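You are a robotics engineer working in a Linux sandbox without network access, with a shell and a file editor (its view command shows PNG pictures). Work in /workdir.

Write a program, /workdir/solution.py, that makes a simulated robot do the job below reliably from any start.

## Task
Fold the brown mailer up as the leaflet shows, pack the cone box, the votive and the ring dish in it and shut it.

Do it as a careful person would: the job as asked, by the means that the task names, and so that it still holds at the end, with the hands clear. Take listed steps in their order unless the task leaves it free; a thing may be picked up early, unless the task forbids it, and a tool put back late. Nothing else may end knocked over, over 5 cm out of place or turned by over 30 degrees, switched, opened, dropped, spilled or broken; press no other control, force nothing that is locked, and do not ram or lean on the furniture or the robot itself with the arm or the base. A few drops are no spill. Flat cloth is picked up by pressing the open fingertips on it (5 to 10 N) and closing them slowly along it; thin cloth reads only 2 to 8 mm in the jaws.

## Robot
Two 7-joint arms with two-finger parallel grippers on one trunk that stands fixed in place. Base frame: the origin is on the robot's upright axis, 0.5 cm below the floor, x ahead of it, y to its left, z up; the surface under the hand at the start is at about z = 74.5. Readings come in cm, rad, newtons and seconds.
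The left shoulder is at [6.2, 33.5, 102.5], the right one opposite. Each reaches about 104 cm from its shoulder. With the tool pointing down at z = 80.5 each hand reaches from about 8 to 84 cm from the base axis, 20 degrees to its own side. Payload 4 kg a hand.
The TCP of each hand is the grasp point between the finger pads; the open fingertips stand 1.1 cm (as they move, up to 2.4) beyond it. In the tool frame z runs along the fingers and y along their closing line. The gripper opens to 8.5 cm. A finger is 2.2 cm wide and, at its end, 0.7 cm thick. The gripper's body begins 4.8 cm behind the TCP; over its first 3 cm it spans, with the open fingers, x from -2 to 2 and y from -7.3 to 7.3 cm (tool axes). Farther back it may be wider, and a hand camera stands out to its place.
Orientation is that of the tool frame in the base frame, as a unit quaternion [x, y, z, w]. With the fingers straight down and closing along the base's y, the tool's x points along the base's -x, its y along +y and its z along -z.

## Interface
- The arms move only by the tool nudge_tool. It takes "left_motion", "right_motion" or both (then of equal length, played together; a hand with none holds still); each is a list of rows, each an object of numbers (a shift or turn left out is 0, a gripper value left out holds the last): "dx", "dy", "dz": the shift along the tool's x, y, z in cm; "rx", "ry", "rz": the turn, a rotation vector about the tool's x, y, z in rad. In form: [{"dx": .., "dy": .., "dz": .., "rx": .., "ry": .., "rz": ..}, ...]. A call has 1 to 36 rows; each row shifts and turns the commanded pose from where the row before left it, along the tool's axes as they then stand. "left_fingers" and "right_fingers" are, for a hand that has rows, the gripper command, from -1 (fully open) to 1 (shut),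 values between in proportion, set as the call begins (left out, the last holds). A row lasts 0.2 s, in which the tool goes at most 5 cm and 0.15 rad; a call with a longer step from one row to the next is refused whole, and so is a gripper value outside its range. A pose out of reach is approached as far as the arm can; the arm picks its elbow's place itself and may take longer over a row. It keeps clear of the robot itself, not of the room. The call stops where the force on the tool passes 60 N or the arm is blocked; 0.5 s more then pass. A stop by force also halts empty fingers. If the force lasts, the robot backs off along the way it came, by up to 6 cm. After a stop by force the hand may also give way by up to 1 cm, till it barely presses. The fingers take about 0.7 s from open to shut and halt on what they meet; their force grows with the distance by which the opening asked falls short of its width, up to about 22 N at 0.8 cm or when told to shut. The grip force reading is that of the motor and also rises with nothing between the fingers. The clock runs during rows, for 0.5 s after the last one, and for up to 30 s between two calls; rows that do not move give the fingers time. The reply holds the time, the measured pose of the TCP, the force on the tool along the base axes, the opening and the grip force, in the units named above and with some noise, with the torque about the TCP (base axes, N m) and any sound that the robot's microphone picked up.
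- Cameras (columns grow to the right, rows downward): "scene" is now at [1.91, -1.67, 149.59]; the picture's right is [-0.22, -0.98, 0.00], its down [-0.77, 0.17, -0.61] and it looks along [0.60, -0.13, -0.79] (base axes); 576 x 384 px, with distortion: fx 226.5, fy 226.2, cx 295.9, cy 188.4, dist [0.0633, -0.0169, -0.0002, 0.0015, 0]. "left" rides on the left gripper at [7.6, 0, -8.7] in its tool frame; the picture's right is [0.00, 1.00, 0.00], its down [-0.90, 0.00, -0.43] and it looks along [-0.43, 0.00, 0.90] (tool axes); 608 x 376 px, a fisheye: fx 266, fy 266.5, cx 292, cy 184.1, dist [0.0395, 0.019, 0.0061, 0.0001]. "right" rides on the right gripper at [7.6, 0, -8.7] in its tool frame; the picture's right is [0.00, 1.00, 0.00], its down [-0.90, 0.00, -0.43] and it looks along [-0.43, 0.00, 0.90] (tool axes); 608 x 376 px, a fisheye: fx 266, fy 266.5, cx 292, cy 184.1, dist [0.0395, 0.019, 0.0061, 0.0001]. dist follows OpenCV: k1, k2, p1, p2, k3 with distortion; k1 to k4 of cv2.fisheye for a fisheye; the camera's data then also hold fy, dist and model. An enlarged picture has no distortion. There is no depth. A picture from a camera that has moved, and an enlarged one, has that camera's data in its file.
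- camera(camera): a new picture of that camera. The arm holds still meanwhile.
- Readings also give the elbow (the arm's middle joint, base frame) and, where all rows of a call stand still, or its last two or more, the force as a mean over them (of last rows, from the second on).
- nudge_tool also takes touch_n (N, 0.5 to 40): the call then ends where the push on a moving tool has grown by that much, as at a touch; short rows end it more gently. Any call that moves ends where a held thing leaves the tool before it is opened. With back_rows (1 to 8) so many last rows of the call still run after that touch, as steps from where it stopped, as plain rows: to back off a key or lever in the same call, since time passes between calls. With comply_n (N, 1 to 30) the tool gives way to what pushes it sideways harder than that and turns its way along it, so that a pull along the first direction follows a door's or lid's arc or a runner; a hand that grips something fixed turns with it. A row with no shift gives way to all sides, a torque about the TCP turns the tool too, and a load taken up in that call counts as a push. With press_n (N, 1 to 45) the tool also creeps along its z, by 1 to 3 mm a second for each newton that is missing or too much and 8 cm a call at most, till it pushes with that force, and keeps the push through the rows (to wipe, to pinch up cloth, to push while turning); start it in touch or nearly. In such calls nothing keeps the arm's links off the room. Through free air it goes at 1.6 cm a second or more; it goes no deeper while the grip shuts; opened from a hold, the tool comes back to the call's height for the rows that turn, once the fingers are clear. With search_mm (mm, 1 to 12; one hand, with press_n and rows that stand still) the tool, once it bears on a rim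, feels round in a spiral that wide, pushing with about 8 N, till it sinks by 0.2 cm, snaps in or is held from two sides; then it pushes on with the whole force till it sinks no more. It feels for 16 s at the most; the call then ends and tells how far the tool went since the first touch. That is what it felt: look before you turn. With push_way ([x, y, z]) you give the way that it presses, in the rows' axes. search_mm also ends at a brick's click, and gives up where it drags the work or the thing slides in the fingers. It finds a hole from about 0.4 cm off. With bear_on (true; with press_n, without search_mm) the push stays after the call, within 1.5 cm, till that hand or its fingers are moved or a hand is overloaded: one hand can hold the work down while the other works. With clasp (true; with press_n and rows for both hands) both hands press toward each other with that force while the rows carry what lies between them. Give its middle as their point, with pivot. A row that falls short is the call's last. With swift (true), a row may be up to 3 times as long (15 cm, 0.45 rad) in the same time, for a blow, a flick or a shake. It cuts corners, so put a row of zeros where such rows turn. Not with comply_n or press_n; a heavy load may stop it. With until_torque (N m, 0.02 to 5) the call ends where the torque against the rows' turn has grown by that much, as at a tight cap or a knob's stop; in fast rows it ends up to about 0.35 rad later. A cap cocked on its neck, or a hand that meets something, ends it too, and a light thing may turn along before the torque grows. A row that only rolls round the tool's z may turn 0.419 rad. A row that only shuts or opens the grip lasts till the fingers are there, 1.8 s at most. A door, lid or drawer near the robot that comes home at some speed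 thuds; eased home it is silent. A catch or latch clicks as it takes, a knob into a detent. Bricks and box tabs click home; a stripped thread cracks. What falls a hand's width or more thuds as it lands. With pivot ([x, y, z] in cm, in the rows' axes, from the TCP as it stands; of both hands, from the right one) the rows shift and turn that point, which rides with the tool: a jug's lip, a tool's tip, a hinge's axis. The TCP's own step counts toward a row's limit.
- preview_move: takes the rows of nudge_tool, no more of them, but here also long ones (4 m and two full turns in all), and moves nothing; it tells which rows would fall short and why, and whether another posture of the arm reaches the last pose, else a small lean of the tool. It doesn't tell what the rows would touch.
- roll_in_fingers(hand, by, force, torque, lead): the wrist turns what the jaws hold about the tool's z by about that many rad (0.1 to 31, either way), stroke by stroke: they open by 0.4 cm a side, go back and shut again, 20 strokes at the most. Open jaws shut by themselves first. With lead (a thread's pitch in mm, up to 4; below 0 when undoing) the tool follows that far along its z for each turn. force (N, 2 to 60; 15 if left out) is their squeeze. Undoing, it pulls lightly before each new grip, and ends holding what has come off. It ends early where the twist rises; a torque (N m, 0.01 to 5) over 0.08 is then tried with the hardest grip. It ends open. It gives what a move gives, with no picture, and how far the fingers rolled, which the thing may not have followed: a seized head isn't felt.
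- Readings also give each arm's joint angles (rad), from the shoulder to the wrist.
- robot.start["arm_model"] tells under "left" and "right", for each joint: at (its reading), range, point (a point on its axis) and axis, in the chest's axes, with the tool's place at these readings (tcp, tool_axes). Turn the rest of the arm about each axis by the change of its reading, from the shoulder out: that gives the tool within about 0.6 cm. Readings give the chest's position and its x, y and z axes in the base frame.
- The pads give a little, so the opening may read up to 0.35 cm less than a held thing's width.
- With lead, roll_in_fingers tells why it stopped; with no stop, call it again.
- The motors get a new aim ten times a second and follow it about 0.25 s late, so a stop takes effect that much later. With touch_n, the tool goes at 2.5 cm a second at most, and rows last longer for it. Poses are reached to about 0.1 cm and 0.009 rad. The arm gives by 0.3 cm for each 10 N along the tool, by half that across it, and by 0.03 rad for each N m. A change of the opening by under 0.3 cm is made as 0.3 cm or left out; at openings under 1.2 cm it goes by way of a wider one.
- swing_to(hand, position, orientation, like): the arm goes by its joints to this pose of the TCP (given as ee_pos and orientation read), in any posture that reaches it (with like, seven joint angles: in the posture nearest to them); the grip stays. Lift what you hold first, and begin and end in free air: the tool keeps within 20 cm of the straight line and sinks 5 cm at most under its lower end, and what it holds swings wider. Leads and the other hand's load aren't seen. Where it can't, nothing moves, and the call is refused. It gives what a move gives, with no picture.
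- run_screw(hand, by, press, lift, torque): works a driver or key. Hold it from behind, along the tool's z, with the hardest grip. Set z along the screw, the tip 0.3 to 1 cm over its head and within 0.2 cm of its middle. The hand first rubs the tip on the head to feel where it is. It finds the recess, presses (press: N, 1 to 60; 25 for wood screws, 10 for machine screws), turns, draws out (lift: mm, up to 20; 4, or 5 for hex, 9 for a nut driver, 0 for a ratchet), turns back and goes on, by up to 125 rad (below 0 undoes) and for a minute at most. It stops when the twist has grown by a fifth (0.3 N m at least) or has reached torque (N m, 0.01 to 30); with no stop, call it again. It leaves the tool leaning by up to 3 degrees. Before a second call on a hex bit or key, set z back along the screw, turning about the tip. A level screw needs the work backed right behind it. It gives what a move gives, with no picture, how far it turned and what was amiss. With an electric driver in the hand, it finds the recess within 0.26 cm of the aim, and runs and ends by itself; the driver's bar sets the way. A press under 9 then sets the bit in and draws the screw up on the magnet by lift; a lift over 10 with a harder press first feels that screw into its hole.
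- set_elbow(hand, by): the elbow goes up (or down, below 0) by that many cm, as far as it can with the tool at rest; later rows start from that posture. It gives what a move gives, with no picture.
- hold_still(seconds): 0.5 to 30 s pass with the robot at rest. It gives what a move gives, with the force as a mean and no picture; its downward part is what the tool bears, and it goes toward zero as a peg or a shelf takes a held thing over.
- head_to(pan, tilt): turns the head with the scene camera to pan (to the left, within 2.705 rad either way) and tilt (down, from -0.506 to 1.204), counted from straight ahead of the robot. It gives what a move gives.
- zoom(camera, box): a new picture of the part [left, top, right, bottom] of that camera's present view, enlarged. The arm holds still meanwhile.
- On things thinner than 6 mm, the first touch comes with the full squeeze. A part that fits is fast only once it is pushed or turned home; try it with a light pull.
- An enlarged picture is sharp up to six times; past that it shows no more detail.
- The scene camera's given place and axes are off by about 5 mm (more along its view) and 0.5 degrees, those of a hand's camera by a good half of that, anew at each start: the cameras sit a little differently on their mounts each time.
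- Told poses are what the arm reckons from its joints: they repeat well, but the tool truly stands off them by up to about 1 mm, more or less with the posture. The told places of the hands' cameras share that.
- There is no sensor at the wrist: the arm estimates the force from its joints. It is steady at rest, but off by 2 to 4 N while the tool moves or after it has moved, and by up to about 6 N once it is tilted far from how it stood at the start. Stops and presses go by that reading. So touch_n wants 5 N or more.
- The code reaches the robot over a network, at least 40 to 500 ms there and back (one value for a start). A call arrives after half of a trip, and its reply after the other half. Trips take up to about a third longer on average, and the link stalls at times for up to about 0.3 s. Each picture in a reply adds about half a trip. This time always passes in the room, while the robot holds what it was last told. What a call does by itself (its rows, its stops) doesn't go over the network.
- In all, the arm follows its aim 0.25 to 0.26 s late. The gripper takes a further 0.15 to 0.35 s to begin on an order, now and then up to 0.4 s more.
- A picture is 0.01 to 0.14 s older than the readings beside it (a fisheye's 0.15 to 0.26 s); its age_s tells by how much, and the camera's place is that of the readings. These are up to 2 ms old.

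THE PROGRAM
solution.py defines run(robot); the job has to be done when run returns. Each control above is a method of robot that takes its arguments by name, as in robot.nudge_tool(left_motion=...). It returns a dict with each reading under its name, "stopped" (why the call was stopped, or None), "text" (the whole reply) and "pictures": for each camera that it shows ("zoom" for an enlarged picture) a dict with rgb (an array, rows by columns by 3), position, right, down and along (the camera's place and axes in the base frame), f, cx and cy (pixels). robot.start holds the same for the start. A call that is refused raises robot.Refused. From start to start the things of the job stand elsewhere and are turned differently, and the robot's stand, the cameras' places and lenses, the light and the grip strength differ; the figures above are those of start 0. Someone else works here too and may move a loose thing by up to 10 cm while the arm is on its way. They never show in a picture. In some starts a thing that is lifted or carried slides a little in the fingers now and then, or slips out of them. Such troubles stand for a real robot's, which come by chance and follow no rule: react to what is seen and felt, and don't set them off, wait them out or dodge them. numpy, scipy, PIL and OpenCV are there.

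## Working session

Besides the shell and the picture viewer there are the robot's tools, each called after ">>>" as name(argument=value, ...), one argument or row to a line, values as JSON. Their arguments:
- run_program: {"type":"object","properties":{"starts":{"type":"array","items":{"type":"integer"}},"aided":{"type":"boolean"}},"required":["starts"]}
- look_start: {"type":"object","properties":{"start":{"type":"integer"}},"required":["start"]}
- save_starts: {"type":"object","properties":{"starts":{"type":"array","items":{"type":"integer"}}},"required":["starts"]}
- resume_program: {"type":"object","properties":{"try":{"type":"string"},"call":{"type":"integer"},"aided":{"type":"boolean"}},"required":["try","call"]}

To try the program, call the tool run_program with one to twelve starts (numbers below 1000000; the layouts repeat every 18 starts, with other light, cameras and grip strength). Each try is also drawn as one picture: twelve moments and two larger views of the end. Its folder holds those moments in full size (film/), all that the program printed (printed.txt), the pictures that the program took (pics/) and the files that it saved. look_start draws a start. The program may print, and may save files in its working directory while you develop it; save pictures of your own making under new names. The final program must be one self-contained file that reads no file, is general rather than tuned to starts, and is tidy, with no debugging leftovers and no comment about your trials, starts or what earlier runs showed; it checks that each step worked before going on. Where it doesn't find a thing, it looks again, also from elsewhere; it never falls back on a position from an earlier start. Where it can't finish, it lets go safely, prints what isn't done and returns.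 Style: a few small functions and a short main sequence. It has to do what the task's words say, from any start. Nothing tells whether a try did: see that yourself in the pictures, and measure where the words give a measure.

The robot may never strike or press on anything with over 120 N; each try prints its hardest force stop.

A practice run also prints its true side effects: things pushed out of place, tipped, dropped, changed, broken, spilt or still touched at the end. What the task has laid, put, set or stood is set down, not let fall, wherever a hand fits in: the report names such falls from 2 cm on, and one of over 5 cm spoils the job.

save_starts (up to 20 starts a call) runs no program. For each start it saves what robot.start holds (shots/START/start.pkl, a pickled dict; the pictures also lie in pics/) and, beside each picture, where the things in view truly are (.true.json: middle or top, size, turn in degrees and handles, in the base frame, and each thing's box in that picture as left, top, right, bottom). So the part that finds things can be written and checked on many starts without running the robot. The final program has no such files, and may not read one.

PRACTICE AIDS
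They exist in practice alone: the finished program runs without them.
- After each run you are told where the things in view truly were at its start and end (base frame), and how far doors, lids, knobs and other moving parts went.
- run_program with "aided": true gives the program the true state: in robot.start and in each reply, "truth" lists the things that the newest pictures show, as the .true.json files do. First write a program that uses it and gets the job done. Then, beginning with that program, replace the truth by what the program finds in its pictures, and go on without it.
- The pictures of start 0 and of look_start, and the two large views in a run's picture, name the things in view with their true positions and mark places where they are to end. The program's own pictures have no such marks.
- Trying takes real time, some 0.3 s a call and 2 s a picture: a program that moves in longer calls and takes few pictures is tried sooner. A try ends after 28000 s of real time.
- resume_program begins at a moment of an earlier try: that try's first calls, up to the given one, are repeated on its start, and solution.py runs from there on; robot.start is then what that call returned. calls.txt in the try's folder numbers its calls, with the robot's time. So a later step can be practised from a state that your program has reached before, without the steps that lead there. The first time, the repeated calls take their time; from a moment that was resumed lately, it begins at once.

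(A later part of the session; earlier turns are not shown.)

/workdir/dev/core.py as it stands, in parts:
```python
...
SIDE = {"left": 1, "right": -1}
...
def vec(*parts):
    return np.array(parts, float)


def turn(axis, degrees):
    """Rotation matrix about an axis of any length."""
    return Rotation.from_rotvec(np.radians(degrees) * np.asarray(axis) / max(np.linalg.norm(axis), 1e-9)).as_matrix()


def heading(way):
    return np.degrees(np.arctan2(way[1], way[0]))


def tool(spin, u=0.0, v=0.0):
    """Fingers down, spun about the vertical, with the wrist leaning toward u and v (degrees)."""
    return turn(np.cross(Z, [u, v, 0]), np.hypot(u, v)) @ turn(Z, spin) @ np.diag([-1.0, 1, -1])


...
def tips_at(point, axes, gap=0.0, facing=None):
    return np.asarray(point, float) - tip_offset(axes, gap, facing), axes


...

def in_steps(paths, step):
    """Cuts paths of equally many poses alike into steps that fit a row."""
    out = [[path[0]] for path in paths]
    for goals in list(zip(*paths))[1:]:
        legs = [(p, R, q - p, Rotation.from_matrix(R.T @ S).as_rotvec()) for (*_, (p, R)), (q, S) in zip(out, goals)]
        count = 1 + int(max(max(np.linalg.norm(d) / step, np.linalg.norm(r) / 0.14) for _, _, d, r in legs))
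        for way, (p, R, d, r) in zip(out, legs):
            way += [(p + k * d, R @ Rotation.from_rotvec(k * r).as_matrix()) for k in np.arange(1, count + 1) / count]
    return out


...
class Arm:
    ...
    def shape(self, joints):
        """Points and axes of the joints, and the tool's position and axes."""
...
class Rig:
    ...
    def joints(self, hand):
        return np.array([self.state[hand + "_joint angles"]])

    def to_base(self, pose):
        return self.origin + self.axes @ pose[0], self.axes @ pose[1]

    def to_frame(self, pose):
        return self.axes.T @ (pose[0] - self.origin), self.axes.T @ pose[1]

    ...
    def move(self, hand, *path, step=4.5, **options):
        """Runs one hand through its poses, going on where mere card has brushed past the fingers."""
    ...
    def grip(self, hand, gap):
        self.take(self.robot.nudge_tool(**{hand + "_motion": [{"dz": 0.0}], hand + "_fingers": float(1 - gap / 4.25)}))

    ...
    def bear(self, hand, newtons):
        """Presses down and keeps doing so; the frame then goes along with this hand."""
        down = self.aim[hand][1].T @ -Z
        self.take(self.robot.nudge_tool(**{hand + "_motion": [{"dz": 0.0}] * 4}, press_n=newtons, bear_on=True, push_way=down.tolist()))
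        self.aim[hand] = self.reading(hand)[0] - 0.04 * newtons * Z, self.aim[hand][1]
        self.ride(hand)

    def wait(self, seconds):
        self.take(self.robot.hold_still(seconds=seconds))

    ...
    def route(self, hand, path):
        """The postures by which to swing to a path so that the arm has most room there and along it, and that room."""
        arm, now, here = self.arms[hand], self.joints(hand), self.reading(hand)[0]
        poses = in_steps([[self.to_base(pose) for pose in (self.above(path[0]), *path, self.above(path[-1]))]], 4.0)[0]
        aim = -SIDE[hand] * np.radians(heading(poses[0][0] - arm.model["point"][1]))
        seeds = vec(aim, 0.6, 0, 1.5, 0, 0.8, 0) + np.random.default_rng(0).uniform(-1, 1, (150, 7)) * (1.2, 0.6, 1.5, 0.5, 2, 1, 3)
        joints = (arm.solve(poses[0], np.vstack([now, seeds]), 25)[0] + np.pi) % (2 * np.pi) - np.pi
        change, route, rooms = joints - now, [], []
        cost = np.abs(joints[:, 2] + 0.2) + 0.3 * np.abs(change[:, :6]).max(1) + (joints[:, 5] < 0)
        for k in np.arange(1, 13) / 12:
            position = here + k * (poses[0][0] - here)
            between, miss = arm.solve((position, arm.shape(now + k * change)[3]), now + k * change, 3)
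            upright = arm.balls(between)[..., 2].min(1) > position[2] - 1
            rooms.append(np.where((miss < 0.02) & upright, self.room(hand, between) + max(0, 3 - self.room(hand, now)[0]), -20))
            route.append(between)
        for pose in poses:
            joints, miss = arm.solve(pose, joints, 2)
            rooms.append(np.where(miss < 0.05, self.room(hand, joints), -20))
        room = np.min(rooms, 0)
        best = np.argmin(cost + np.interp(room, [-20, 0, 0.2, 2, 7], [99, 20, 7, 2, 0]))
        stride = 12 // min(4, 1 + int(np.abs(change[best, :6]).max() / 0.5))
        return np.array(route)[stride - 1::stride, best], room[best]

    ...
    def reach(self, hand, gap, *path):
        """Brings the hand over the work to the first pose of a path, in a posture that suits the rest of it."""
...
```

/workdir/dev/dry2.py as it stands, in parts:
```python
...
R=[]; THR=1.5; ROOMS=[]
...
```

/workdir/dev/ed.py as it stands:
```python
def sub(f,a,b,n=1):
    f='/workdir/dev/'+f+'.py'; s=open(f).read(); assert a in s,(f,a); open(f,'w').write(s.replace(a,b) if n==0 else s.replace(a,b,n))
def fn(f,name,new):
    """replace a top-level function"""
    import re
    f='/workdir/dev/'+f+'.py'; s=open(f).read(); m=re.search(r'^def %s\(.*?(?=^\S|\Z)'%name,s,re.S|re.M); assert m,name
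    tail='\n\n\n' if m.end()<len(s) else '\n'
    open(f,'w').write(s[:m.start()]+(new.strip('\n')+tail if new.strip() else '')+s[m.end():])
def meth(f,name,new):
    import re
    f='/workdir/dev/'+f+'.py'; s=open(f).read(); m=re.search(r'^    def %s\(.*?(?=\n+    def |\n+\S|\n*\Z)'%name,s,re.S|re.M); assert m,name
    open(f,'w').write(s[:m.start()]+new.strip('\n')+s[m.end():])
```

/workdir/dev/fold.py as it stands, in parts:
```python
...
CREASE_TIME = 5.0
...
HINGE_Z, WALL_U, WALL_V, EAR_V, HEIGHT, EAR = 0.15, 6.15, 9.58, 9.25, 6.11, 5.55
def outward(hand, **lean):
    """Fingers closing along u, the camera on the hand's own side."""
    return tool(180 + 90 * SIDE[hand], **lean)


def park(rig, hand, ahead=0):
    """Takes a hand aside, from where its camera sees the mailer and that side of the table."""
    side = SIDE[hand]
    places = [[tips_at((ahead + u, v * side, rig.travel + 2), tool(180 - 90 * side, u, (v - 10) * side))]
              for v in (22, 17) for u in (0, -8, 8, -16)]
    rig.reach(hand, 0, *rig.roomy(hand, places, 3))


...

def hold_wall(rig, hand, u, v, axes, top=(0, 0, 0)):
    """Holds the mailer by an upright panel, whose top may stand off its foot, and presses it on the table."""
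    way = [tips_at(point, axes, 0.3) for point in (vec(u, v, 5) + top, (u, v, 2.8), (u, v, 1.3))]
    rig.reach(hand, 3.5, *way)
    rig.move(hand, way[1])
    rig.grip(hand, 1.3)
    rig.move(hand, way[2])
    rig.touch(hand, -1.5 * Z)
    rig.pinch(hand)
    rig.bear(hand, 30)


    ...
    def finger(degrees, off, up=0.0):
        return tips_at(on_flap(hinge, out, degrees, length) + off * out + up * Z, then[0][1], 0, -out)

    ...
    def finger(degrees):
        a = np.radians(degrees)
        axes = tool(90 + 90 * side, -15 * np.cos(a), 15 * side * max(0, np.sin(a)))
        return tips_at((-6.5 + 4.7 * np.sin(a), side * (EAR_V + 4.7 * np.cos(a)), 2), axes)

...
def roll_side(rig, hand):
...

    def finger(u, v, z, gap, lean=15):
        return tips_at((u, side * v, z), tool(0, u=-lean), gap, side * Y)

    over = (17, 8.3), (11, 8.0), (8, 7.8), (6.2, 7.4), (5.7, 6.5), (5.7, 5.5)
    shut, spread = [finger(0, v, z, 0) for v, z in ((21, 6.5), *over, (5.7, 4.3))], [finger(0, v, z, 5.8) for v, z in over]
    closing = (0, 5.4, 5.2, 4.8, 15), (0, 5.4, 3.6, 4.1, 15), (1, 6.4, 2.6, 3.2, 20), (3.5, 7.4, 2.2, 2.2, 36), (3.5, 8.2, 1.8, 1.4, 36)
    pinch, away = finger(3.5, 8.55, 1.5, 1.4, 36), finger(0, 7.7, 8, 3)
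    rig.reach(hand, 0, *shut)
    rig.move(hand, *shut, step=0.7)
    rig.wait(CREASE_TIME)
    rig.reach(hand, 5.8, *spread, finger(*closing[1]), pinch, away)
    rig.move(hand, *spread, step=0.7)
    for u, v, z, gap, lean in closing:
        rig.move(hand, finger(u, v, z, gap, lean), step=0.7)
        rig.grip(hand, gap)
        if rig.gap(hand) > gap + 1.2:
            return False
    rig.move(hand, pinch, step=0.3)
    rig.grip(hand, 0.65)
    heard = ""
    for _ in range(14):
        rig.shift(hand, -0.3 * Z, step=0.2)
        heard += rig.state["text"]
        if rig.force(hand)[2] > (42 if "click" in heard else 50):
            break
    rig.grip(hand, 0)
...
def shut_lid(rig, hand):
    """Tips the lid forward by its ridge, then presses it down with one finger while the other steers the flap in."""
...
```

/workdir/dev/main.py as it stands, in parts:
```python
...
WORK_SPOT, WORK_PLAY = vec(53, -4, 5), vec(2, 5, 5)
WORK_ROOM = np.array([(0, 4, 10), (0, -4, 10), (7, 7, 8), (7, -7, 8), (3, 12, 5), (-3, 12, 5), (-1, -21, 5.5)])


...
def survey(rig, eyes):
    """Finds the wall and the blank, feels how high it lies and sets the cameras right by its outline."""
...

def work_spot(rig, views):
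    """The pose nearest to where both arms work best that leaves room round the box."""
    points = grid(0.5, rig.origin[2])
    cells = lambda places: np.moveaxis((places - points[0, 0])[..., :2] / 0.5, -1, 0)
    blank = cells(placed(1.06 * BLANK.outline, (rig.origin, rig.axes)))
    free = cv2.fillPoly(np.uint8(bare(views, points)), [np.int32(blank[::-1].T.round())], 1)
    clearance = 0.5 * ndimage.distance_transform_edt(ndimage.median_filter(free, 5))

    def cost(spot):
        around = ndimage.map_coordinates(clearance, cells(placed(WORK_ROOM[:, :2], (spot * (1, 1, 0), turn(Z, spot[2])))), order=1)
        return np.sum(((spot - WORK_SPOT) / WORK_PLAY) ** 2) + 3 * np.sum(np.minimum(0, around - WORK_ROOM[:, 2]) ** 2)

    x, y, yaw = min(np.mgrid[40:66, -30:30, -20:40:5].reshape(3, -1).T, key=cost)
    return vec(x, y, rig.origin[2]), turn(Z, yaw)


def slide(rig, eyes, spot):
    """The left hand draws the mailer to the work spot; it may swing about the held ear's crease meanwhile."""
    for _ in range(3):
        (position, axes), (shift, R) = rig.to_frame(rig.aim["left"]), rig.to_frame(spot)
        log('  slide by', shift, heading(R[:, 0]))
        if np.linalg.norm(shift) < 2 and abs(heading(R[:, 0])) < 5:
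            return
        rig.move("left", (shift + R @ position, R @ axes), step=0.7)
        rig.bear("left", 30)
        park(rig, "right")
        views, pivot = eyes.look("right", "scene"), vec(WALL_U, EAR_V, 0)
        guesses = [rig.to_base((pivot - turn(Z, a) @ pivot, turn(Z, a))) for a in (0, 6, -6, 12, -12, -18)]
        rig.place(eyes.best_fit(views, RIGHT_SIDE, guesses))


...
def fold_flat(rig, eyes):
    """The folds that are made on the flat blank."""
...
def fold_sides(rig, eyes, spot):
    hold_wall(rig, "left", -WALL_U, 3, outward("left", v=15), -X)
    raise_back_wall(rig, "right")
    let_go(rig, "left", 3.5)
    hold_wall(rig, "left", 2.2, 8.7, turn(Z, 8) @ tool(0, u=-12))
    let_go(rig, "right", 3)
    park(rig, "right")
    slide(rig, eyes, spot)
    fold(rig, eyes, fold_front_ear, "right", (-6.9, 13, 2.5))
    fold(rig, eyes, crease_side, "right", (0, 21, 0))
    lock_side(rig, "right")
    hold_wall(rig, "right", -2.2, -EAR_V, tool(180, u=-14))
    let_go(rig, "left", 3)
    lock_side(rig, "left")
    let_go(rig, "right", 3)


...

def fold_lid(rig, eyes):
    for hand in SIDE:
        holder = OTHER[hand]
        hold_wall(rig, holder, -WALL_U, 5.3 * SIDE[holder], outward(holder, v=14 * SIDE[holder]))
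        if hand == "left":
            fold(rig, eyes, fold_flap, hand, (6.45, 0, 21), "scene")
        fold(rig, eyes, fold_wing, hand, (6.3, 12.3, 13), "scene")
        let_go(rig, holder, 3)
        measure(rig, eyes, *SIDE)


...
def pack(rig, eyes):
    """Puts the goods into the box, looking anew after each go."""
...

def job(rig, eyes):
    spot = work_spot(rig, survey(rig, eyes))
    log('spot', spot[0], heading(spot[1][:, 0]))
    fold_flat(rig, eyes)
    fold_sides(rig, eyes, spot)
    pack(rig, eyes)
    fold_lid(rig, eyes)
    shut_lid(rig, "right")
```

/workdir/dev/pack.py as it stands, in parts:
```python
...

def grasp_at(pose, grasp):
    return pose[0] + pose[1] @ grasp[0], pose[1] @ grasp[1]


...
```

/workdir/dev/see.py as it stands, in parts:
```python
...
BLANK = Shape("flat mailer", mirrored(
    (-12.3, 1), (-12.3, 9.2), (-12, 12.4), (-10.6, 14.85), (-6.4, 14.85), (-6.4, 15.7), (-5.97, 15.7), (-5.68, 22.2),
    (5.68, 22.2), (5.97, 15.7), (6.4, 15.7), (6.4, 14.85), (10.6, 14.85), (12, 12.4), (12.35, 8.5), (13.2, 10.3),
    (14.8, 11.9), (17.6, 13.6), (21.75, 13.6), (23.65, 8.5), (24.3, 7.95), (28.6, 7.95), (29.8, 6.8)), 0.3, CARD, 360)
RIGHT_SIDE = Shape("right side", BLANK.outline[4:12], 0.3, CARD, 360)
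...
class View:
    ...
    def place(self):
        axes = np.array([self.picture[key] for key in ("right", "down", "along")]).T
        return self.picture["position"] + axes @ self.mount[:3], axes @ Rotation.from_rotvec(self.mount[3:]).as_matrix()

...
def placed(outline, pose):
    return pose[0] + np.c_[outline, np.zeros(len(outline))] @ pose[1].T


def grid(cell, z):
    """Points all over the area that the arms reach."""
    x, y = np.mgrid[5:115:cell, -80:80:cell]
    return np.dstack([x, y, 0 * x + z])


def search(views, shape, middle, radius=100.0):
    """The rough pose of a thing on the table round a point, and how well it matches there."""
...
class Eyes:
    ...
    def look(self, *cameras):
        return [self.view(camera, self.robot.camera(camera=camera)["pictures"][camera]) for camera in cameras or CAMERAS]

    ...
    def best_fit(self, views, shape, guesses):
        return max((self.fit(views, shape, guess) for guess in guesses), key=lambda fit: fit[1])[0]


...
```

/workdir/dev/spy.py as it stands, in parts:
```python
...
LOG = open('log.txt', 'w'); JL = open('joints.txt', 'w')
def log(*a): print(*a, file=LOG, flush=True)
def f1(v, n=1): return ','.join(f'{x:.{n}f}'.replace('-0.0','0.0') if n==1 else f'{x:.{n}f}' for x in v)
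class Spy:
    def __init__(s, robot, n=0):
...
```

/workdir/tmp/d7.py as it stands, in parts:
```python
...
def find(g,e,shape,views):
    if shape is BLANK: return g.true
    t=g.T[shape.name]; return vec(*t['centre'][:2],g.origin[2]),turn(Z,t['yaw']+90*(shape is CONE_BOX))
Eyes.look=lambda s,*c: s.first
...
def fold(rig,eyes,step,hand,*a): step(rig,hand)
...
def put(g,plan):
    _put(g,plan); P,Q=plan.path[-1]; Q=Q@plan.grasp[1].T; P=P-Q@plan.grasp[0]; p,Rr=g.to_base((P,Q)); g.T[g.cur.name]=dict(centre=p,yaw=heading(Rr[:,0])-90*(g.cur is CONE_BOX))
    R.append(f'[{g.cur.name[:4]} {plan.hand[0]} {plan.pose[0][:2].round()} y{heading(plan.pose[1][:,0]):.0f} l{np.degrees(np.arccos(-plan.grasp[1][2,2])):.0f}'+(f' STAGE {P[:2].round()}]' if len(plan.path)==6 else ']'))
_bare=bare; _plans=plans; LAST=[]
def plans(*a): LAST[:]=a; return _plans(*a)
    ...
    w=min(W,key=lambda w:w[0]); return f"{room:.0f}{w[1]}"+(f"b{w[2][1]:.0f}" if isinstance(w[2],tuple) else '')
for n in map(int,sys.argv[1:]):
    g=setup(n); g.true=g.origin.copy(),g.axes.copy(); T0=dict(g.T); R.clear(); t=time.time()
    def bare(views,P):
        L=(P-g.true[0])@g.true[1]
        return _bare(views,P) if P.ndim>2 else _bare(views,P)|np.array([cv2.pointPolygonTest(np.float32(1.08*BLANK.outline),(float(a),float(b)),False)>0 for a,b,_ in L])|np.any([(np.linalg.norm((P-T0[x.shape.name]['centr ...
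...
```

```bash
cd /workdir && python3 - <<'EOF'
exec(open('/workdir/dev/ed.py').read())
sub('fold','''    rig.reach(hand, 0, *shut)
    rig.move(hand, *shut, step=0.7)
    rig.wait(CREASE_TIME)
    rig.reach(hand, 5.8, *spread, finger(*closing[1]), pinch, away)
''','''    back = finger(0, 5.7, 13, 0), finger(0, 17, 13, 0), spread[0]
    rig.reach(hand, 0, *shut, *back, *spread, finger(*closing[1]), pinch, away)
    rig.move(hand, *shut, step=0.7)
    rig.wait(CREASE_TIME)
    rig.move(hand, *back)
    rig.grip(hand, 5.8)
''')
sub('main','''        around = ndimage.map_coordinates(clearance, cells(placed(WORK_ROOM[:, :2], (spot * (1, 1, 0), turn(Z, spot[2])))), order=1)
        return np.sum(((spot - WORK_SPOT) / WORK_PLAY) ** 2) + 3 * np.sum(np.minimum(0, around - WORK_ROOM[:, 2]) ** 2)
''','''        around = placed(WORK_ROOM[:, :2], (spot * (1, 1, 0), turn(Z, spot[2])))
        room = np.minimum(ndimage.map_coordinates(clearance, cells(around), order=1), around @ rig.wall[0] - rig.wall[1] - 7)
        return np.sum(((spot - WORK_SPOT) / WORK_PLAY) ** 2) + 3 * np.sum(np.minimum(0, room - WORK_ROOM[:, 2]) ** 2)
''')
s=open('/workdir/tmp/d7.py').read()
s=s.replace("THR=1\n","THR=0.5\ndef search(v,shape,mid,r=100): return (g.true,1) if shape is BLANK else (None,float(np.linalg.norm(vec(*g.T[shape.name]['centre'][:2])-mid[:2])<r))\n")
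s=s.replace("    R.append(f'[{g.cur.name[:4]}","    if len(plan.path)==6: R.append(f'[{g.cur.name[:4]}")
s=s.replace("if shape is BLANK: return g.true\n","if shape is BLANK: return g.true[0].copy(),g.true[1]\n")
open('/workdir/tmp/d7.py','w').write(s)
EOF
dev/d18 | cut -c1-330
```

```text
0 [47 -16] > [53 -8] 5 
1 [36 -20] > [47 -9] 5 roll_side.r -1.8 (Splay, -1.8); worst -20.0 lock_side/<genexpr>/roll_side.l ('other', (3.6, 15.0, 15.0))
2 [40 -21] > [53 -6] 5 pick.r 0.5 (wall, (0.5, 7.0)); [cone r [-1 -40] y32 l10 STAGE [-3 -17]] 
3 [48 -6] > [53 -4] 5 
4 [46 -16] > [53 -9] 5 roll_side.r 0.0 (other, (0, 3, 5.0)); 
5 [45 -10] > [53 -4] 5 
6 [40 -19] > [50 -13] 5 roll_side.r -3.9 (other, (-3.9, 3, 6.0)); pick.r 0.3 (mast, (0.3, 2.0)); worst -20.0 fold_lid/fold/fold_flap.l ('play', 12.1)
7 [47 -19] > [53 -4] 5 [cone r [-3 -43] y92 l15 STAGE [-13 0]] 
8 [33 -9] > [49 -12] 0 roll_side.r -1.1 (Splay, -1.1); worst -0.6 <genexpr>/roll_side/reach.r ('play', -0.6)
9 [43 -7] > [53 -6] 5 roll_side.r 0.3 (Splay, 0.3); worst -10.8 lock_side/<genexpr>/roll_side.l ('play', -10.8)
10 [55 20] > [57 13] 10 wing.r -42.3 (play, -42.3); shut_lid.r -20.0 (play, -27.1); worst -43.0 fold_lid/fold/fold_wing.r ('play', -43.0)
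11 [43 -7] > [53 -4] 5 
12 [56 2] > [53 -2] 5 
13 [56 2] > [53 -4] 5 
14 [51 -19] > [53 -4] 5 [cone r [-8 -40] y38 l10 STAGE [-3 -17]] 
15 [52 -12] > [53 -4] 5 
16 [38 -25] > [53 -16] 5 front_wall.l 0.4 (Sother, (0.4, 7, 1.0)); roll_side.r -2.5 (other, (-2.5, 3, 6.0)); worst -2.5 lock_side/<genexpr>/roll_side.r ('other', (-2.5, 3.0, 6.0))
17 [44 -16] > [53 -4] 5 
```

```bash
cd /workdir && python3 - <<'EOF'
exec(open('/workdir/dev/ed.py').read())
s=open('/workdir/dev/fold.py').read()
a=s.index("    def finger(u, v, z, gap, lean=15):"); b=s.index("    rig.move(hand, pinch, step=0.3)")
s=s[:a]+'''    def finger(v, z, gap=0.0, lean=15):
        return tips_at((np.interp(lean, [15, 36], [-2, 2.5]), side * v, z), tool(180, u=-lean), gap, side * Y)

    over = (17, 8.3), (11, 8.0), (8, 7.8), (6.2, 7.4), (5.7, 6.5), (5.7, 5.5)
    shut, spread = [finger(v, z) for v, z in ((21, 6.5), *over, (5.7, 4.3))], [finger(v, z, 5.8) for v, z in over]
    closing = (5.4, 5.2, 4.8, 15), (5.4, 3.6, 4.1, 15), (6.4, 2.6, 3.2, 20), (7.4, 2.2, 2.2, 36), (8.2, 1.8, 1.4, 36)
    back, pinch, away = (finger(5.7, 13), finger(17, 13), spread[0]), finger(8.55, 1.5, 1.4, 36), finger(7.7, 8, 3)
    rig.reach(hand, 0, *shut, *back, *spread, finger(*closing[1]), pinch, away)
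    rig.move(hand, *shut, step=0.7)
    rig.wait(CREASE_TIME)
    rig.move(hand, *back)
    rig.grip(hand, 5.8)
    rig.move(hand, *spread, step=0.7)
    for v, z, gap, lean in closing:
        rig.move(hand, finger(v, z, gap, lean), step=0.7)
        rig.grip(hand, gap)
        if rig.gap(hand) > gap + 1.2:
            return False
'''+s[b:]
open('/workdir/dev/fold.py','w').write(s)
sub('main','''WORK_ROOM = np.array([(0, 4, 10), (0, -4, 10), (7, 7, 8), (7, -7, 8), (3, 12, 5), (-3, 12, 5), (-1, -21, 5.5)])
''','''LID_ROOM = np.array([(0, 4, 10), (0, -4, 10), (7, 7, 8), (7, -7, 8)])
SIDES_ROOM = np.array([*LID_ROOM, (3, 12, 5), (-3, 12, 5), (-1, -21, 5.5)])
''')
fn('main','work_spot','''
def work_spot(rig, views, circles):
    """The pose nearest to where both arms work best that keeps off the wall and has these circles (u, v, radius) free."""
    points = grid(0.5, rig.origin[2])

    def cells(places):
        return (places - points[0, 0]).T[:2] / 0.5

    def cost(spot):
        pose = spot * (1, 1, 0), turn(Z, spot[2])
        room = ndimage.map_coordinates(clearance, cells(placed(circles[:, :2], pose)), order=1) - circles[:, 2]
        room = np.r_[room, placed([(0, -24)], pose) @ rig.wall[0] - rig.wall[1] - 9]
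        return np.sum(((spot - WORK_SPOT) / WORK_PLAY) ** 2) + 3 * np.sum(np.minimum(0, room) ** 2)

    blank = cells(placed(1.06 * BLANK.outline, (rig.origin, rig.axes)))
    free = cv2.fillPoly(np.uint8(bare(views, points)), [np.int32(blank[::-1].T.round())], 1)
    clearance = 0.5 * ndimage.distance_transform_edt(ndimage.median_filter(free, 5))
    x, y, yaw = min(np.mgrid[40:66, -30:30, -20:40:5].reshape(3, -1).T, key=cost)
    return vec(x, y, rig.origin[2]), turn(Z, yaw)
''')
fn('main','slide','''
def draw(rig, hand, spot):
    """Draws the held mailer over the table to a spot; tells whether that was needed."""
    (position, axes), (shift, R) = rig.to_frame(rig.aim[hand]), rig.to_frame(spot)
    log('  slide by', shift, heading(R[:, 0]))
    needed = np.linalg.norm(shift) > 2 or abs(heading(R[:, 0])) > 6
    if needed:
        rig.move(hand, (shift + R @ position, R @ axes), step=0.7)
        rig.bear(hand, 30)
    return needed


def draw_by_ear(rig, eyes, spot):
    """The mailer may swing about the held ear's crease on its way, so it is looked for on that arc."""
    for _ in range(3):
        if not draw(rig, "left", spot):
            return
        park(rig, "right")
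        pivot = vec(WALL_U, EAR_V, 0)
        guesses = [rig.to_base((pivot - turn(Z, a) @ pivot, turn(Z, a))) for a in (0, 6, -6, 12, -12, -18)]
        rig.place(eyes.best_fit(eyes.look("right", "scene"), RIGHT_SIDE, guesses))
''')
sub('main','    slide(rig, eyes, spot)','    draw_by_ear(rig, eyes, spot)')
sub('main','def fold_lid(rig, eyes):','def fold_lid(rig, eyes, spot):')
sub('main','''        if hand == "left":
''','''        if hand == "left":
            draw(rig, holder, spot)
''')
fn('main','job','''
def job(rig, eyes):
    views = survey(rig, eyes)
    sides_spot, lid_spot = (work_spot(rig, views, circles) for circles in (SIDES_ROOM, LID_ROOM))
    log('spot', *[(spot[0], round(heading(spot[1][:, 0]))) for spot in (sides_spot, lid_spot)])
    fold_flat(rig, eyes)
    fold_sides(rig, eyes, sides_spot)
    pack(rig, eyes)
    fold_lid(rig, eyes, lid_spot)
    shut_lid(rig, "right")
''')
s=open('/workdir/tmp/d7.py').read()
s=s.replace("_bare=bare;","def log(*a):\n    if a[0]=='spot': R.append(f'S{a[1][0][:2]}{a[1][1]}')\n_bare=bare;")
open('/workdir/tmp/d7.py','w').write(s)
EOF
dev/d18 | cut -c1-330
```

```text
0 [47 -16] > [53 -5] 5 S[53 -8]5 roll_side.r 0.2 (other, (0.2, 15, 11.0)); 
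1 [36 -20] > [47 -9] 5 S[47 -9]5 roll_side.r 0.2 (other, (0.2, 15, 11.0)); worst -20.0 lock_side/<genexpr>/roll_side.l ('other', (3.4, 14.0, 15.0))
2 [40 -21] > [53 -6] 5 S[53 -6]5 roll_side.r 0.2 (other, (0.2, 15, 11.0)); pick.r 0.5 (wall, (0.5, 7.0)); [cone r [-1 -40] y32 l10 STAGE [-3 -17]] 
3 [48 -6] > [53 -4] 5 S[53 -4]5 roll_side.r 0.2 (other, (0.2, 15, 11.0)); 
4 [46 -16] > [53 -9] 5 S[53 -9]5 roll_side.r 0.2 (other, (0.2, 15, 11.0)); 
5 [45 -10] > [53 -4] 5 S[53 -4]5 roll_side.r 0.2 (other, (0.2, 15, 11.0)); 
6 [40 -19] > [53 -13] 5 S[50 -13]5 roll_side.r 0.2 (other, (0.2, 15, 11.0)); pick.r 0.3 (mast, (0.3, 2.0)); worst -1.5 fold_sides/fold/fold_front_ear.r ('play', -1.5)
7 [47 -19] > [53 -4] 5 S[53 -4]5 roll_side.r 0.2 (other, (0.2, 15, 11.0)); [cone r [-3 -43] y92 l15 STAGE [-13 0]] 
8 [33 -9] > [52 -13] 5 S[49 -12]0 roll_side.r 0.2 (other, (0.2, 15, 11.0)); 
9 [43 -7] > [53 -6] 5 S[53 -6]5 roll_side.r 0.2 (other, (0.2, 15, 11.0)); worst -10.8 lock_side/<genexpr>/roll_side.l ('play', -10.8)
10 [55 20] > [56 10] 5 S[56 12]15 roll_side.r 0.2 (other, (0.2, 15, 11.0)); 
11 [43 -7] > [53 -4] 5 S[53 -4]5 roll_side.r 0.2 (other, (0.2, 15, 11.0)); 
12 [56 2] > [53 -4] 5 S[53 -2]5 roll_side.r 0.2 (other, (0.2, 15, 11.0)); 
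13 [56 2] > [53 -4] 5 S[53 -4]5 roll_side.r 0.2 (other, (0.2, 15, 11.0)); 
14 [51 -19] > [53 -4] 5 S[53 -4]5 roll_side.r 0.2 (other, (0.2, 15, 11.0)); [cone r [-8 -40] y38 l10 STAGE [-3 -17]] 
15 [52 -12] > [53 -4] 5 S[53 -4]5 roll_side.r 0.2 (other, (0.2, 15, 11.0)); 
16 [38 -25] > [54 -13] 5 S[53 -16]5 front_wall.l 0.4 (Sother, (0.4, 7, 1.0)); roll_side.r 0.2 (other, (0.2, 15, 11.0)); 
17 [44 -16] > [53 -4] 5 S[53 -4]5 roll_side.r 0.2 (other, (0.2, 15, 11.0)); 
```

```bash
cd /workdir && python3 - <<'EOF'
exec(open('/workdir/dev/ed.py').read())
sub('core','''        change, route, rooms = joints - now, [], []
''','''        change, route, rooms, bends = joints - now, [], [], []
''')
sub('core','''            rooms.append(np.where(miss < 0.05, self.room(hand, joints), -20))
        room = np.min(rooms, 0)
        best = np.argmin(cost + np.interp(room, [-20, 0, 0.2, 2, 7], [99, 20, 7, 2, 0]))
''','''            rooms.append(np.where(miss < 0.05, self.room(hand, joints), -20))
            bends.append(np.abs(joints[:, 5]))
        cramp = np.interp(rooms, [-20, -0.2, 0, 2, 7], [99, 20, 7, 2, 0])
        best = np.argmin(cost + cramp.max(0) + cramp.mean(0) + np.interp(np.min(bends, 0), [0, 0.3], [8, 0]))
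''')
sub('core','[stride - 1::stride, best], room[best]','[stride - 1::stride, best], np.min(rooms, 0)[best]')
EOF
dev/d18 | sed 's/roll_side.r 0.2 (other, (0.2, 15, 11.0));//' | grep -E ';|worst|FAIL' | cut -c1-330; dev/b t7
```

```text
1 [36 -20] > [47 -9] 5 S[47 -9]5  worst -20.0 lock_side/<genexpr>/roll_side.l ('other', (3.4, 14.0, 15.0))
2 [40 -21] > [53 -6] 5 S[53 -6]5  pick.r 0.5 (wall, (0.5, 7.0)); [cone r [-1 -40] y32 l10 STAGE [-3 -17]] 
6 [40 -19] > [53 -13] 5 S[50 -13]5  pick.r 0.3 (mast, (0.3, 2.0)); 
9 [43 -7] > [53 -6] 5 S[53 -6]5  worst -10.8 lock_side/<genexpr>/roll_side.l ('play', -10.8)
10 [55 20] > [56 10] 5 S[56 12]15 roll_side.r 0.0 (mast, (0, 2.0)); worst -0.4 lock_side/<genexpr>/roll_side.r ('mast', (-0.4, 2.0))
16 [38 -25] > [54 -13] 5 S[53 -16]5 front_wall.l 0.4 (Sother, (0.4, 7, 1.0));  
```

```bash
cd /workdir && sed 's/^for n in map/_nt=Dry.nudge_tool\ndef nt(s,**k):\n    r=_nt(s,**k)\n    if "left_motion" in k and any(f.name=="roll_side" for f in traceback.extract_stack()): print(np.array(r["left_joint angles"]),len(k["left_motion"]))\n    return r\nDry.nudge_tool=nt\nfor n in map/' tmp/d7.py > tmp/d8.py; python3 tmp/d8.py 9 | uniq | head -16; python3 tmp/d8.py 1 | uniq | head -12
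```

```text
[ 1.24  0.76  1.31  1.18 -0.66  1.48 -3.49] 1
[-0.07  0.71 -0.85  1.97  1.11  0.77 -1.56] 5
[ 0.3   0.9  -0.8   1.63  1.08  0.94 -1.65] 31
[-0.06  0.7  -0.87  1.94  1.06  0.81 -1.52] 7
[-0.06  0.7  -0.87  1.94  1.06  0.81 -1.52] 1
[ 0.23  0.85 -0.81  1.7   1.08  0.91 -1.64] 22
[ 0.25  0.86 -0.8   1.69  1.08  0.92 -1.64] 2
[ 0.25  0.86 -0.8   1.69  1.08  0.92 -1.64] 1
[ 0.27  0.89 -0.78  1.69  1.11  0.9  -1.67] 3
[ 0.27  0.89 -0.78  1.69  1.11  0.9  -1.67] 1
[ 0.32  0.87 -0.71  1.76  1.24  0.84 -1.81] 2
[ 0.32  0.87 -0.71  1.76  1.24  0.84 -1.81] 1
[ 0.49  0.87 -0.51  1.89  1.67  0.83 -2.31] 5
[ 0.49  0.87 -0.51  1.89  1.67  0.83 -2.31] 1
[ 0.49  0.87 -0.5   1.91  1.69  0.83 -2.33] 1
[ 0.48  0.88 -0.5   1.92  1.71  0.83 -2.35] 2
[0.95 0.47 0.3  1.3  0.04 1.27 2.22] 1
[ 0.43  0.52 -0.3   2.1   0.8   0.47 -1.48] 5
[ 0.68  0.75 -0.33  1.72  0.74  0.69 -1.57] 31
[ 0.42  0.51 -0.34  2.06  0.75  0.53 -1.44] 7
[ 0.42  0.51 -0.34  2.06  0.75  0.53 -1.44] 1
[ 0.64  0.7  -0.33  1.8   0.74  0.65 -1.56] 22
[ 0.65  0.71 -0.33  1.78  0.74  0.66 -1.56] 2
[ 0.65  0.71 -0.33  1.78  0.74  0.66 -1.56] 1
[ 0.67  0.74 -0.31  1.78  0.76  0.63 -1.59] 3
[ 0.67  0.74 -0.31  1.78  0.76  0.63 -1.59] 1
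[ 0.77  0.74 -0.18  1.84  0.88  0.54 -1.74] 2
[ 0.77  0.74 -0.18  1.84  0.88  0.54 -1.74] 1
```

```bash
cd /workdir && python3 - <<'EOF'
exec(open('/workdir/dev/ed.py').read())
fn('pack','grasp_at','')
sub('pack','grasp_at(','carried(',0)
sub('core','''def in_steps(''','''def carried(frame, pose):
    """A pose that is given within a frame, as seen from outside it."""
    return frame[0] + frame[1] @ pose[0], frame[1] @ pose[1]


def in_steps(''')
sub('core','return self.origin + self.axes @ pose[0], self.axes @ pose[1]','return carried((self.origin, self.axes), pose)')
sub('fold','''def hold_wall(rig, hand, u, v, axes, top=(0, 0, 0)):
    """Holds the mailer by an upright panel, whose top may stand off its foot, and presses it on the table."""''','''def hold_wall(rig, hand, u, v, axes, top=(0, 0, 0), bound_for=()):
    """Holds the mailer by an upright panel, whose top may stand off its foot, and presses it on the table."""''')
sub('fold','rig.reach(hand, 3.5, *way)','rig.reach(hand, 3.5, *way, *[carried(rig.to_frame(spot), way[2]) for spot in bound_for])')
sub('main','turn(Z, 8) @ tool(0, u=-12))','turn(Z, 8) @ tool(0, u=-12), bound_for=[spot])')
sub('main','outward(holder, v=14 * SIDE[holder]))','outward(holder, v=14 * SIDE[holder]), bound_for=[spot])')
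sub('main','''    (position, axes), (shift, R) = rig.to_frame(rig.aim[hand]), rig.to_frame(spot)
''','''    shift, R = rig.to_frame(spot)
''')
sub('main','rig.move(hand, (shift + R @ position, R @ axes), step=0.7)','rig.move(hand, carried((shift, R), rig.to_frame(rig.aim[hand])), step=0.7)')
EOF
dev/d18 | sed 's/roll_side.r 0.2 (other, (0.2, 15, 11.0));//' | grep -E ';|worst|FAIL' | cut -c1-330; dev/b t7
```

```text
1 [36 -20] > [47 -9] 5 S[47 -9]5  worst -20.0 lock_side/<genexpr>/roll_side.l ('other', (3.4, 14.0, 15.0))
2 [40 -21] > [53 -6] 5 S[53 -6]5  pick.r 0.5 (wall, (0.5, 7.0)); [cone r [-1 -40] y32 l10 STAGE [-3 -17]] 
6 [40 -19] > [53 -13] 5 S[50 -13]5  pick.r 0.3 (mast, (0.3, 2.0)); 
10 [55 20] > [56 10] 5 S[56 12]15 hold_wall.l -2.7 (other, (-2.7, 15, 14.0)); roll_side.r 0.0 (mast, (0, 2.0)); worst -0.4 lock_side/<genexpr>/roll_side.r ('mast', (-0.4, 2.0))
12 [56 2] > [53 -4] 5 S[53 -2]5 hold_wall.l -0.1 (other, (-0.1, 15, 14.0));  
13 [56 2] > [53 -4] 5 S[53 -4]5 hold_wall.l -2.2 (other, (-2.2, 15, 14.0));  
16 [38 -25] > [54 -13] 5 S[53 -16]5 front_wall.l 0.4 (Sother, (0.4, 7, 1.0));  
```

```bash
cd /workdir && python3 - <<'EOF'
exec(open('/workdir/dev/ed.py').read())
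sub('fold','top=(0, 0, 0), bound_for=()):','top=(0, 0, 0), spot=None):')
sub('fold','''    rig.reach(hand, 3.5, *way, *[carried(rig.to_frame(spot), way[2]) for spot in bound_for])''','''    turned = (way[2][0], rig.to_frame(spot)[1] @ axes) if spot else way[2]
    rig.reach(hand, 3.5, *way, turned)''')
sub('main','bound_for=[spot]','spot=spot',0)
EOF
python3 tmp/d8.py 1 | uniq | tail -14 | cut -c1-200;  python3 tmp/d7.py 9 10 12 13 | cut -c1-250
```

```text
[ 1.21  0.86  0.34  1.99  1.48  0.3  -2.54] 2
[ 1.21  0.87  0.35  1.99  1.5   0.29 -2.56] 2
[ 1.22  0.87  0.35  1.99  1.51  0.29 -2.58] 2
[ 1.22  0.88  0.35  1.99  1.53  0.29 -2.6 ] 2
[ 1.22  0.89  0.36  1.98  1.55  0.28 -2.63] 2
[ 1.22  0.9   0.36  1.98  1.57  0.28 -2.65] 2
[ 1.23  0.91  0.36  1.98  1.59  0.28 -2.67] 2
[ 1.23  0.91  0.36  1.98  1.61  0.28 -2.7 ] 2
[ 1.23  0.92  0.36  1.98  1.63  0.28 -2.72] 2
[ 1.22  0.93  0.36  1.98  1.65  0.28 -2.74] 2
[ 1.22  0.94  0.36  1.98  1.67  0.28 -2.76] 2
[ 1.22  0.94  0.36  1.98  1.67  0.28 -2.76] 1
[ 0.63  0.63 -0.33  1.8   0.67  0.7  -1.48] 3
1 [ 36. -20.] > [47. -9.] 5 S[47. -9.]5 roll_side.r 0.2 (other, (0.2, 15, 11.0)); worst -20.0 <genexpr>/roll_side/move.l ('other', (3.4, 14.0, 15.0))
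9 [43. -7.] > [53. -6.] 5 S[53. -6.]5 roll_side.r 0.2 (other, (0.2, 15, 11.0)); 
10 [55. 20.] > [56. 10.] 5 S[56. 12.]15 roll_side.r 0.0 (mast, (0, 2.0)); worst -0.4 lock_side/<genexpr>/roll_side.r ('mast', (-0.4, 2.0))
12 [56.  2.] > [53. -4.] 5 S[53. -2.]5 roll_side.r 0.2 (other, (0.2, 15, 11.0)); 
13 [56.  2.] > [53. -4.] 5 S[53. -4.]5 roll_side.r 0.2 (other, (0.2, 15, 11.0)); 
```

```bash
cd /workdir; dev/b t7
```

```text
(no output)
```

>>> run_program(
  starts=[1,3,10],
  aided=true,
)

```text
start 1: the program ran to its end; ended at 17 s after 7 calls; force stops 0; side effects: none; picture: runs/071_start1/film.png
truly, at the start (base frame, cm): brown mailer middle [36.2, -20.2, 73.7], turned -128.0 degrees; cone box middle [62.1, -47.1, 74.6], turned -87.0 degrees; brown mailer inside top [36.5, -20.5, 73.9], turned -128.0 degrees; votive middle [62.3, -8.5, 74.7], turned -137.0 degrees; ring dish middle [40.0, -49.4, 74.5], turned 12.0 degrees; brown mailer right lid wing middle [44.2, -39.9, 73.7], turned to 0.0 degrees (shut 90.0, open 0.0); brown mailer right back ear middle [36.0, -35.3, 73.7], turned to 0.0 degrees (shut 90.0, open 0.0); brown mailer left front ear middle [36.3, -5.2, 73.7], turned to -0.0 degrees (shut 90.0, open 0.0); brown mailer left outer wall middle [43.9, -10.2, 73.7], turned to 0.0 degrees (shut 90.0, open 0.0); brown mailer left wall top middle [46.0, -7.5, 73.7], turned to 0.0 degrees (shut 90.0, open 0.0); brown mailer right inner wall middle [24.3, -35.5, 73.7], turned to 0.0 degrees (shut 90.0, open 0.0); brown mailer right wall top middle [26.4, -32.9, 73.7], turned to 0.0 degrees (shut 90.0, open 0.0); brown mailer lid middle [50.6, -31.4, 73.7], turned to -0.0 degrees (shut 90.0, open 0.0); brown mailer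 left inner wall middle [48.0, -4.9, 73.7], turned to 0.0 degrees (shut 90.0, open 0.0); brown mailer right outer wall middle [28.4, -30.2, 73.7], turned to 0.0 degrees (shut 90.0, open 0.0); brown mailer tuck flap middle [57.5, -36.7, 73.7], turned to -0.0 degrees (shut 90.0, open 0.0)
truly, at the end (base frame, cm): brown mailer middle [36.2, -20.2, 73.7], turned -128.0 degrees; cone box middle [62.1, -47.1, 74.6], turned -87.0 degrees; brown mailer inside top [36.5, -20.5, 73.9], turned -128.0 degrees; votive middle [62.3, -8.5, 74.7], turned -137.0 degrees; ring dish middle [40.0, -49.4, 74.5], turned 12.0 degrees; brown mailer left inner wall middle [48.0, -4.9, 73.7], turned to 0.0 degrees (shut 90.0, open 0.0); brown mailer left wall top middle [46.0, -7.5, 73.7], turned to 0.0 degrees (shut 90.0, open 0.0); brown mailer left outer wall middle [43.9, -10.2, 73.7], turned to 0.0 degrees (shut 90.0, open 0.0); brown mailer right inner wall middle [24.3, -35.5, 73.7], turned to 0.0 degrees (shut 90.0, open 0.0); brown mailer right wall top middle [26.4, -32.9, 73.7], turned to 0.0 degrees (shut 90.0, open 0.0); drain pin middle [53.6, 11.7, 76.4], turned -99.0 degrees; drain pin middle [48.9, 12.4, 76.4], turned -99.0 degrees; brown mailer right outer wall middle [28.4, -30.2, 73.7], turned to 0.0 degrees (shut 90.0, open 0.0); brown mailer right front ear middle [21.7, -24.2, 73.7], turned to -0.0 degrees (shut 90.0, open 0.0); drain pin middle [44.1, 13.1, 76.4], turned -99.0 degrees; brown mailer left front ear middle [36.3, -5.2, 73.7], turned to -0.0 degrees (shut 90.0, open 0.0)
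truly, parts that move: brown mailer right lid wing turns from 90 (shut) to 0 (open) degrees: 0 at the start, 0 to 0 on the way, 0 at the end; brown mailer right back ear turns from 90 (shut) to 0 (open) degrees: 0 at the start, 0 to 0 on the way, 0 at the end; brown mailer left front ear turns from 90 (shut) to 0 (open) degrees: -0 at the start, -0 to -0 on the way, -0 at the end; brown mailer left outer wall turns from 90 (shut) to 0 (open) degrees: 0 at the start, 0 to 0 on the way, 0 at the end; brown mailer left wall top turns from 90 (shut) to 0 (open) degrees: 0 at the start, 0 to 0 on the way, 0 at the end; brown mailer right inner wall turns from 90 (shut) to 0 (open) degrees: 0 at the start, 0 to 0 on the way, 0 at the end; brown mailer right wall top turns from 90 (shut) to 0 (open) degrees: 0 at the start, 0 to 0 on the way, 0 at the end; brown mailer lid turns from 90 (shut) to 0 (open) degrees: -0 at the start, -0 to -0 on the way, -0 at the end

start 3: the program ran to its end; ended at 1064 s after 453 calls; force stops 0; side effects: mailer is still touched; mailer front is still touched; picture: runs/071_start3/film.png
truly, at the start (base frame, cm): brown mailer middle [47.5, -6.5, 75.1], turned -77.0 degrees; cone box middle [65.1, -30.7, 75.9], turned -91.0 degrees; brown mailer inside top [47.9, -6.4, 75.2], turned -77.0 degrees; votive middle [73.3, 18.2, 76.0], turned 12.0 degrees; ring dish middle [73.1, -26.3, 75.8], turned 15.0 degrees; drain pin middle [53.0, 26.3, 77.7], turned -85.0 degrees; drain pin middle [48.3, 25.8, 77.7], turned -85.0 degrees; drain pin middle [43.5, 25.4, 77.7], turned -85.0 degrees; pin block middle [48.3, 25.8, 76.0], turned -85.0 degrees; brown mailer left inner wall middle [43.3, 12.4, 75.1], turned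 to 0.0 degrees (shut 90.0, open 0.0); brown mailer left back ear middle [53.8, 7.2, 75.1], turned to 0.0 degrees (shut 90.0, open 0.0); brown mailer left wall top middle [44.0, 9.2, 75.1], turned to 0.0 degrees (shut 90.0, open 0.0); brown mailer right inner wall middle [51.7, -25.4, 75.1], turned to 0.0 degrees (shut 90.0, open 0.0); brown mailer left outer wall middle [44.8, 5.9, 75.1], turned to 0.0 degrees (shut 90.0, open 0.0); planter core middle [53.6, 33.8, 77.1], turned 95.0 degrees; thumb nut middle [62.7, 27.6, 75.8], turned 95.0 degrees
truly, at the end (base frame, cm): brown mailer middle [54.5, -4.5, 75.1], turned -82.0 degrees; cone box middle [51.5, -5.0, 76.2], turned -81.0 degrees; brown mailer inside top [54.9, -4.5, 75.2], turned -82.0 degrees; votive middle [56.5, -0.1, 76.3], turned 43.0 degrees; ring dish middle [57.5, -8.4, 76.1], turned 8.0 degrees; brown mailer right front ear middle [52.4, -14.2, 78.0], turned to 89.5 degrees (shut 90.0, open 0.0); brown mailer front wall middle [48.4, -5.4, 78.1], turned to 89.5 degrees (shut 90.0, open 0.0); brown mailer right inner wall middle [55.7, -13.3, 78.2], turned to 89.1 degrees (shut 90.0, open 0.0); brown mailer right outer wall middle [55.8, -14.1, 78.2], turned to 89.5 degrees (shut 90.0, open 0.0); brown mailer right wall top middle [55.8, -13.7, 81.2], turned to 90.3 degrees (shut 90.0, open 0.0); brown mailer tuck flap middle [58.3, -4.0, 93.6], turned to 80.7 degrees (shut 90.0, open 0.0); brown mailer right back ear middle [59.2, -13.2, 78.0], turned to 89.5 degrees (shut 90.0, open 0.0); brown mailer left lid wing middle [59.3, 7.0, 87.3], turned to 0.1 degrees (shut 90.0, open 0.0); brown mailer lid middle [60.8, -3.6, 87.2], turned to -0.7 degrees (shut 90.0, open 0.0); brown mailer back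 wall middle [60.6, -3.7, 78.1], turned to 89.2 degrees (shut 90.0, open 0.0); brown mailer left front ear middle [49.8, 4.1, 78.0], turned to 89.5 degrees (shut 90.0, open 0.0)
truly, parts that move: brown mailer left inner wall turns from 90 (shut) to 0 (open) degrees: 0 at the start, 0 to 135.2 on the way, 89.5 at the end; brown mailer left back ear turns from 90 (shut) to 0 (open) degrees: 0 at the start, 0 to 157.5 on the way, 89.5 at the end; brown mailer left wall top turns from 90 (shut) to 0 (open) degrees: 0 at the start, 0 to 91.2 on the way, 89.9 at the end; brown mailer right inner wall turns from 90 (shut) to 0 (open) degrees: 0 at the start, 0 to 122.7 on the way, 89.1 at the end; brown mailer left outer wall turns from 90 (shut) to 0 (open) degrees: 0 at the start, 0 to 90.5 on the way, 89.5 at the end; brown mailer left front ear turns from 90 (shut) to 0 (open) degrees: -0 at the start, -0 to 151.6 on the way, 89.5 at the end; brown mailer right wall top turns from 90 (shut) to 0 (open) degrees: 0 at the start, -0.3 to 93.9 on the way, 90.3 at the end; brown mailer right outer wall turns from 90 (shut) to 0 (open) degrees: 0 at the start, -0.1 to 90.5 on the way, 89.5 at the end

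start 10: the program ran to its end; ended at 355 s after 125 calls; force stops 0; side effects: mailer is still touched; mailer back is still touched; picture: runs/071_start10/film.png
truly, at the start (base frame, cm): brown mailer middle [55.3, 20.2, 73.5], turned -71.0 degrees; cone box middle [76.7, 5.9, 74.3], turned 61.0 degrees; brown mailer inside top [55.7, 20.3, 73.6], turned -71.0 degrees; votive middle [57.6, 50.2, 74.4], turned -74.0 degrees; ring dish middle [89.3, 14.1, 74.2], turned 92.0 degrees; brown mailer right front ear middle [50.5, 5.9, 73.5], turned to -0.0 degrees (shut 90.0, open 0.0); drain pin middle [45.8, 52.5, 76.1], turned -58.0 degrees; drain pin middle [41.7, 49.9, 76.1], turned -58.0 degrees; brown mailer right inner wall middle [61.5, 1.8, 73.5], turned to 0.0 degrees (shut 90.0, open 0.0); brown mailer right wall top middle [60.4, 5.0, 73.5], turned to 0.0 degrees (shut 90.0, open 0.0); brown mailer right outer wall middle [59.3, 8.2, 73.5], turned to 0.0 degrees (shut 90.0, open 0.0); thumb nut middle [53.7, 58.1, 74.2], turned 122.0 degrees; pin block middle [41.7, 49.9, 74.4], turned -58.0 degrees; planter core middle [42.8, 59.5, 75.5], turned 122.0 degrees; drain pin middle [37.7, 47.4, 76.1], turned -58.0 degrees; brown mailer front wall middle [46.6, 17.3, 73.5], turned to 0.0 degrees (shut 90.0, open 0.0)
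truly, at the end (base frame, cm): brown mailer middle [58.9, 20.4, 73.5], turned -78.0 degrees; cone box middle [76.7, 5.9, 74.3], turned 61.0 degrees; brown mailer inside top [59.3, 20.5, 73.6], turned -78.0 degrees; votive middle [57.6, 50.2, 74.4], turned -74.0 degrees; brown mailer back wall middle [68.0, 22.3, 73.5], turned to -0.0 degrees (shut 90.0, open 0.0); brown mailer right back ear middle [70.3, 10.6, 73.5], turned to 0.1 degrees (shut 90.0, open 0.0); brown mailer right outer wall middle [61.6, 8.0, 73.5], turned to 0.0 degrees (shut 90.0, open 0.0); brown mailer front wall middle [50.2, 18.5, 74.6], turned to 21.8 degrees (shut 90.0, open 0.0); brown mailer left back ear middle [65.3, 34.0, 73.5], turned to 0.1 degrees (shut 90.0, open 0.0); brown mailer left front ear middle [47.7, 30.3, 74.5], turned to -1.6 degrees (shut 90.0, open 0.0); brown mailer lid middle [76.8, 24.2, 73.5], turned to 0.0 degrees (shut 90.0, open 0.0); brown mailer left outer wall middle [56.3, 32.8, 73.5], turned to 0.0 degrees (shut 90.0, open 0.0); brown mailer right wall top middle [62.3, 4.7, 73.5], turned to -0.0 degrees (shut 90.0, open 0.0); brown mailer right lid wing middle [79.1, 13.7, 73.5], turned to 0.1 degrees (shut 90.0, open 0.0); brown mailer right front ear middle [52.8, 6.8, 74.6], turned to -0.0 degrees (shut 90.0, open 0.0); brown mailer left wall top middle [55.6, 36.1, 73.5], turned to -0.0 degrees (shut 90.0, open 0.0)
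truly, parts that move: brown mailer right front ear turns from 90 (shut) to 0 (open) degrees: -0 at the start, -0 to -0 on the way, -0 at the end; brown mailer right inner wall turns from 90 (shut) to 0 (open) degrees: 0 at the start, 0 to 0 on the way, -0 at the end; brown mailer right wall top turns from 90 (shut) to 0 (open) degrees: 0 at the start, 0 to 0 on the way, -0 at the end; brown mailer right outer wall turns from 90 (shut) to 0 (open) degrees: 0 at the start, 0 to 0.5 on the way, 0 at the end; brown mailer front wall turns from 90 (shut) to 0 (open) degrees: 0 at the start, 0 to 57.3 on the way, 21.8 at the end; brown mailer left inner wall turns from 90 (shut) to 0 (open) degrees: 0 at the start, 0 to 0 on the way, -0 at the end; brown mailer left wall top turns from 90 (shut) to 0 (open) degrees: 0 at the start, 0 to 0 on the way, -0 at the end; brown mailer left outer wall turns from 90 (shut) to 0 (open) degrees: 0 at the start, 0 to 0.4 on the way, 0 at the end
```

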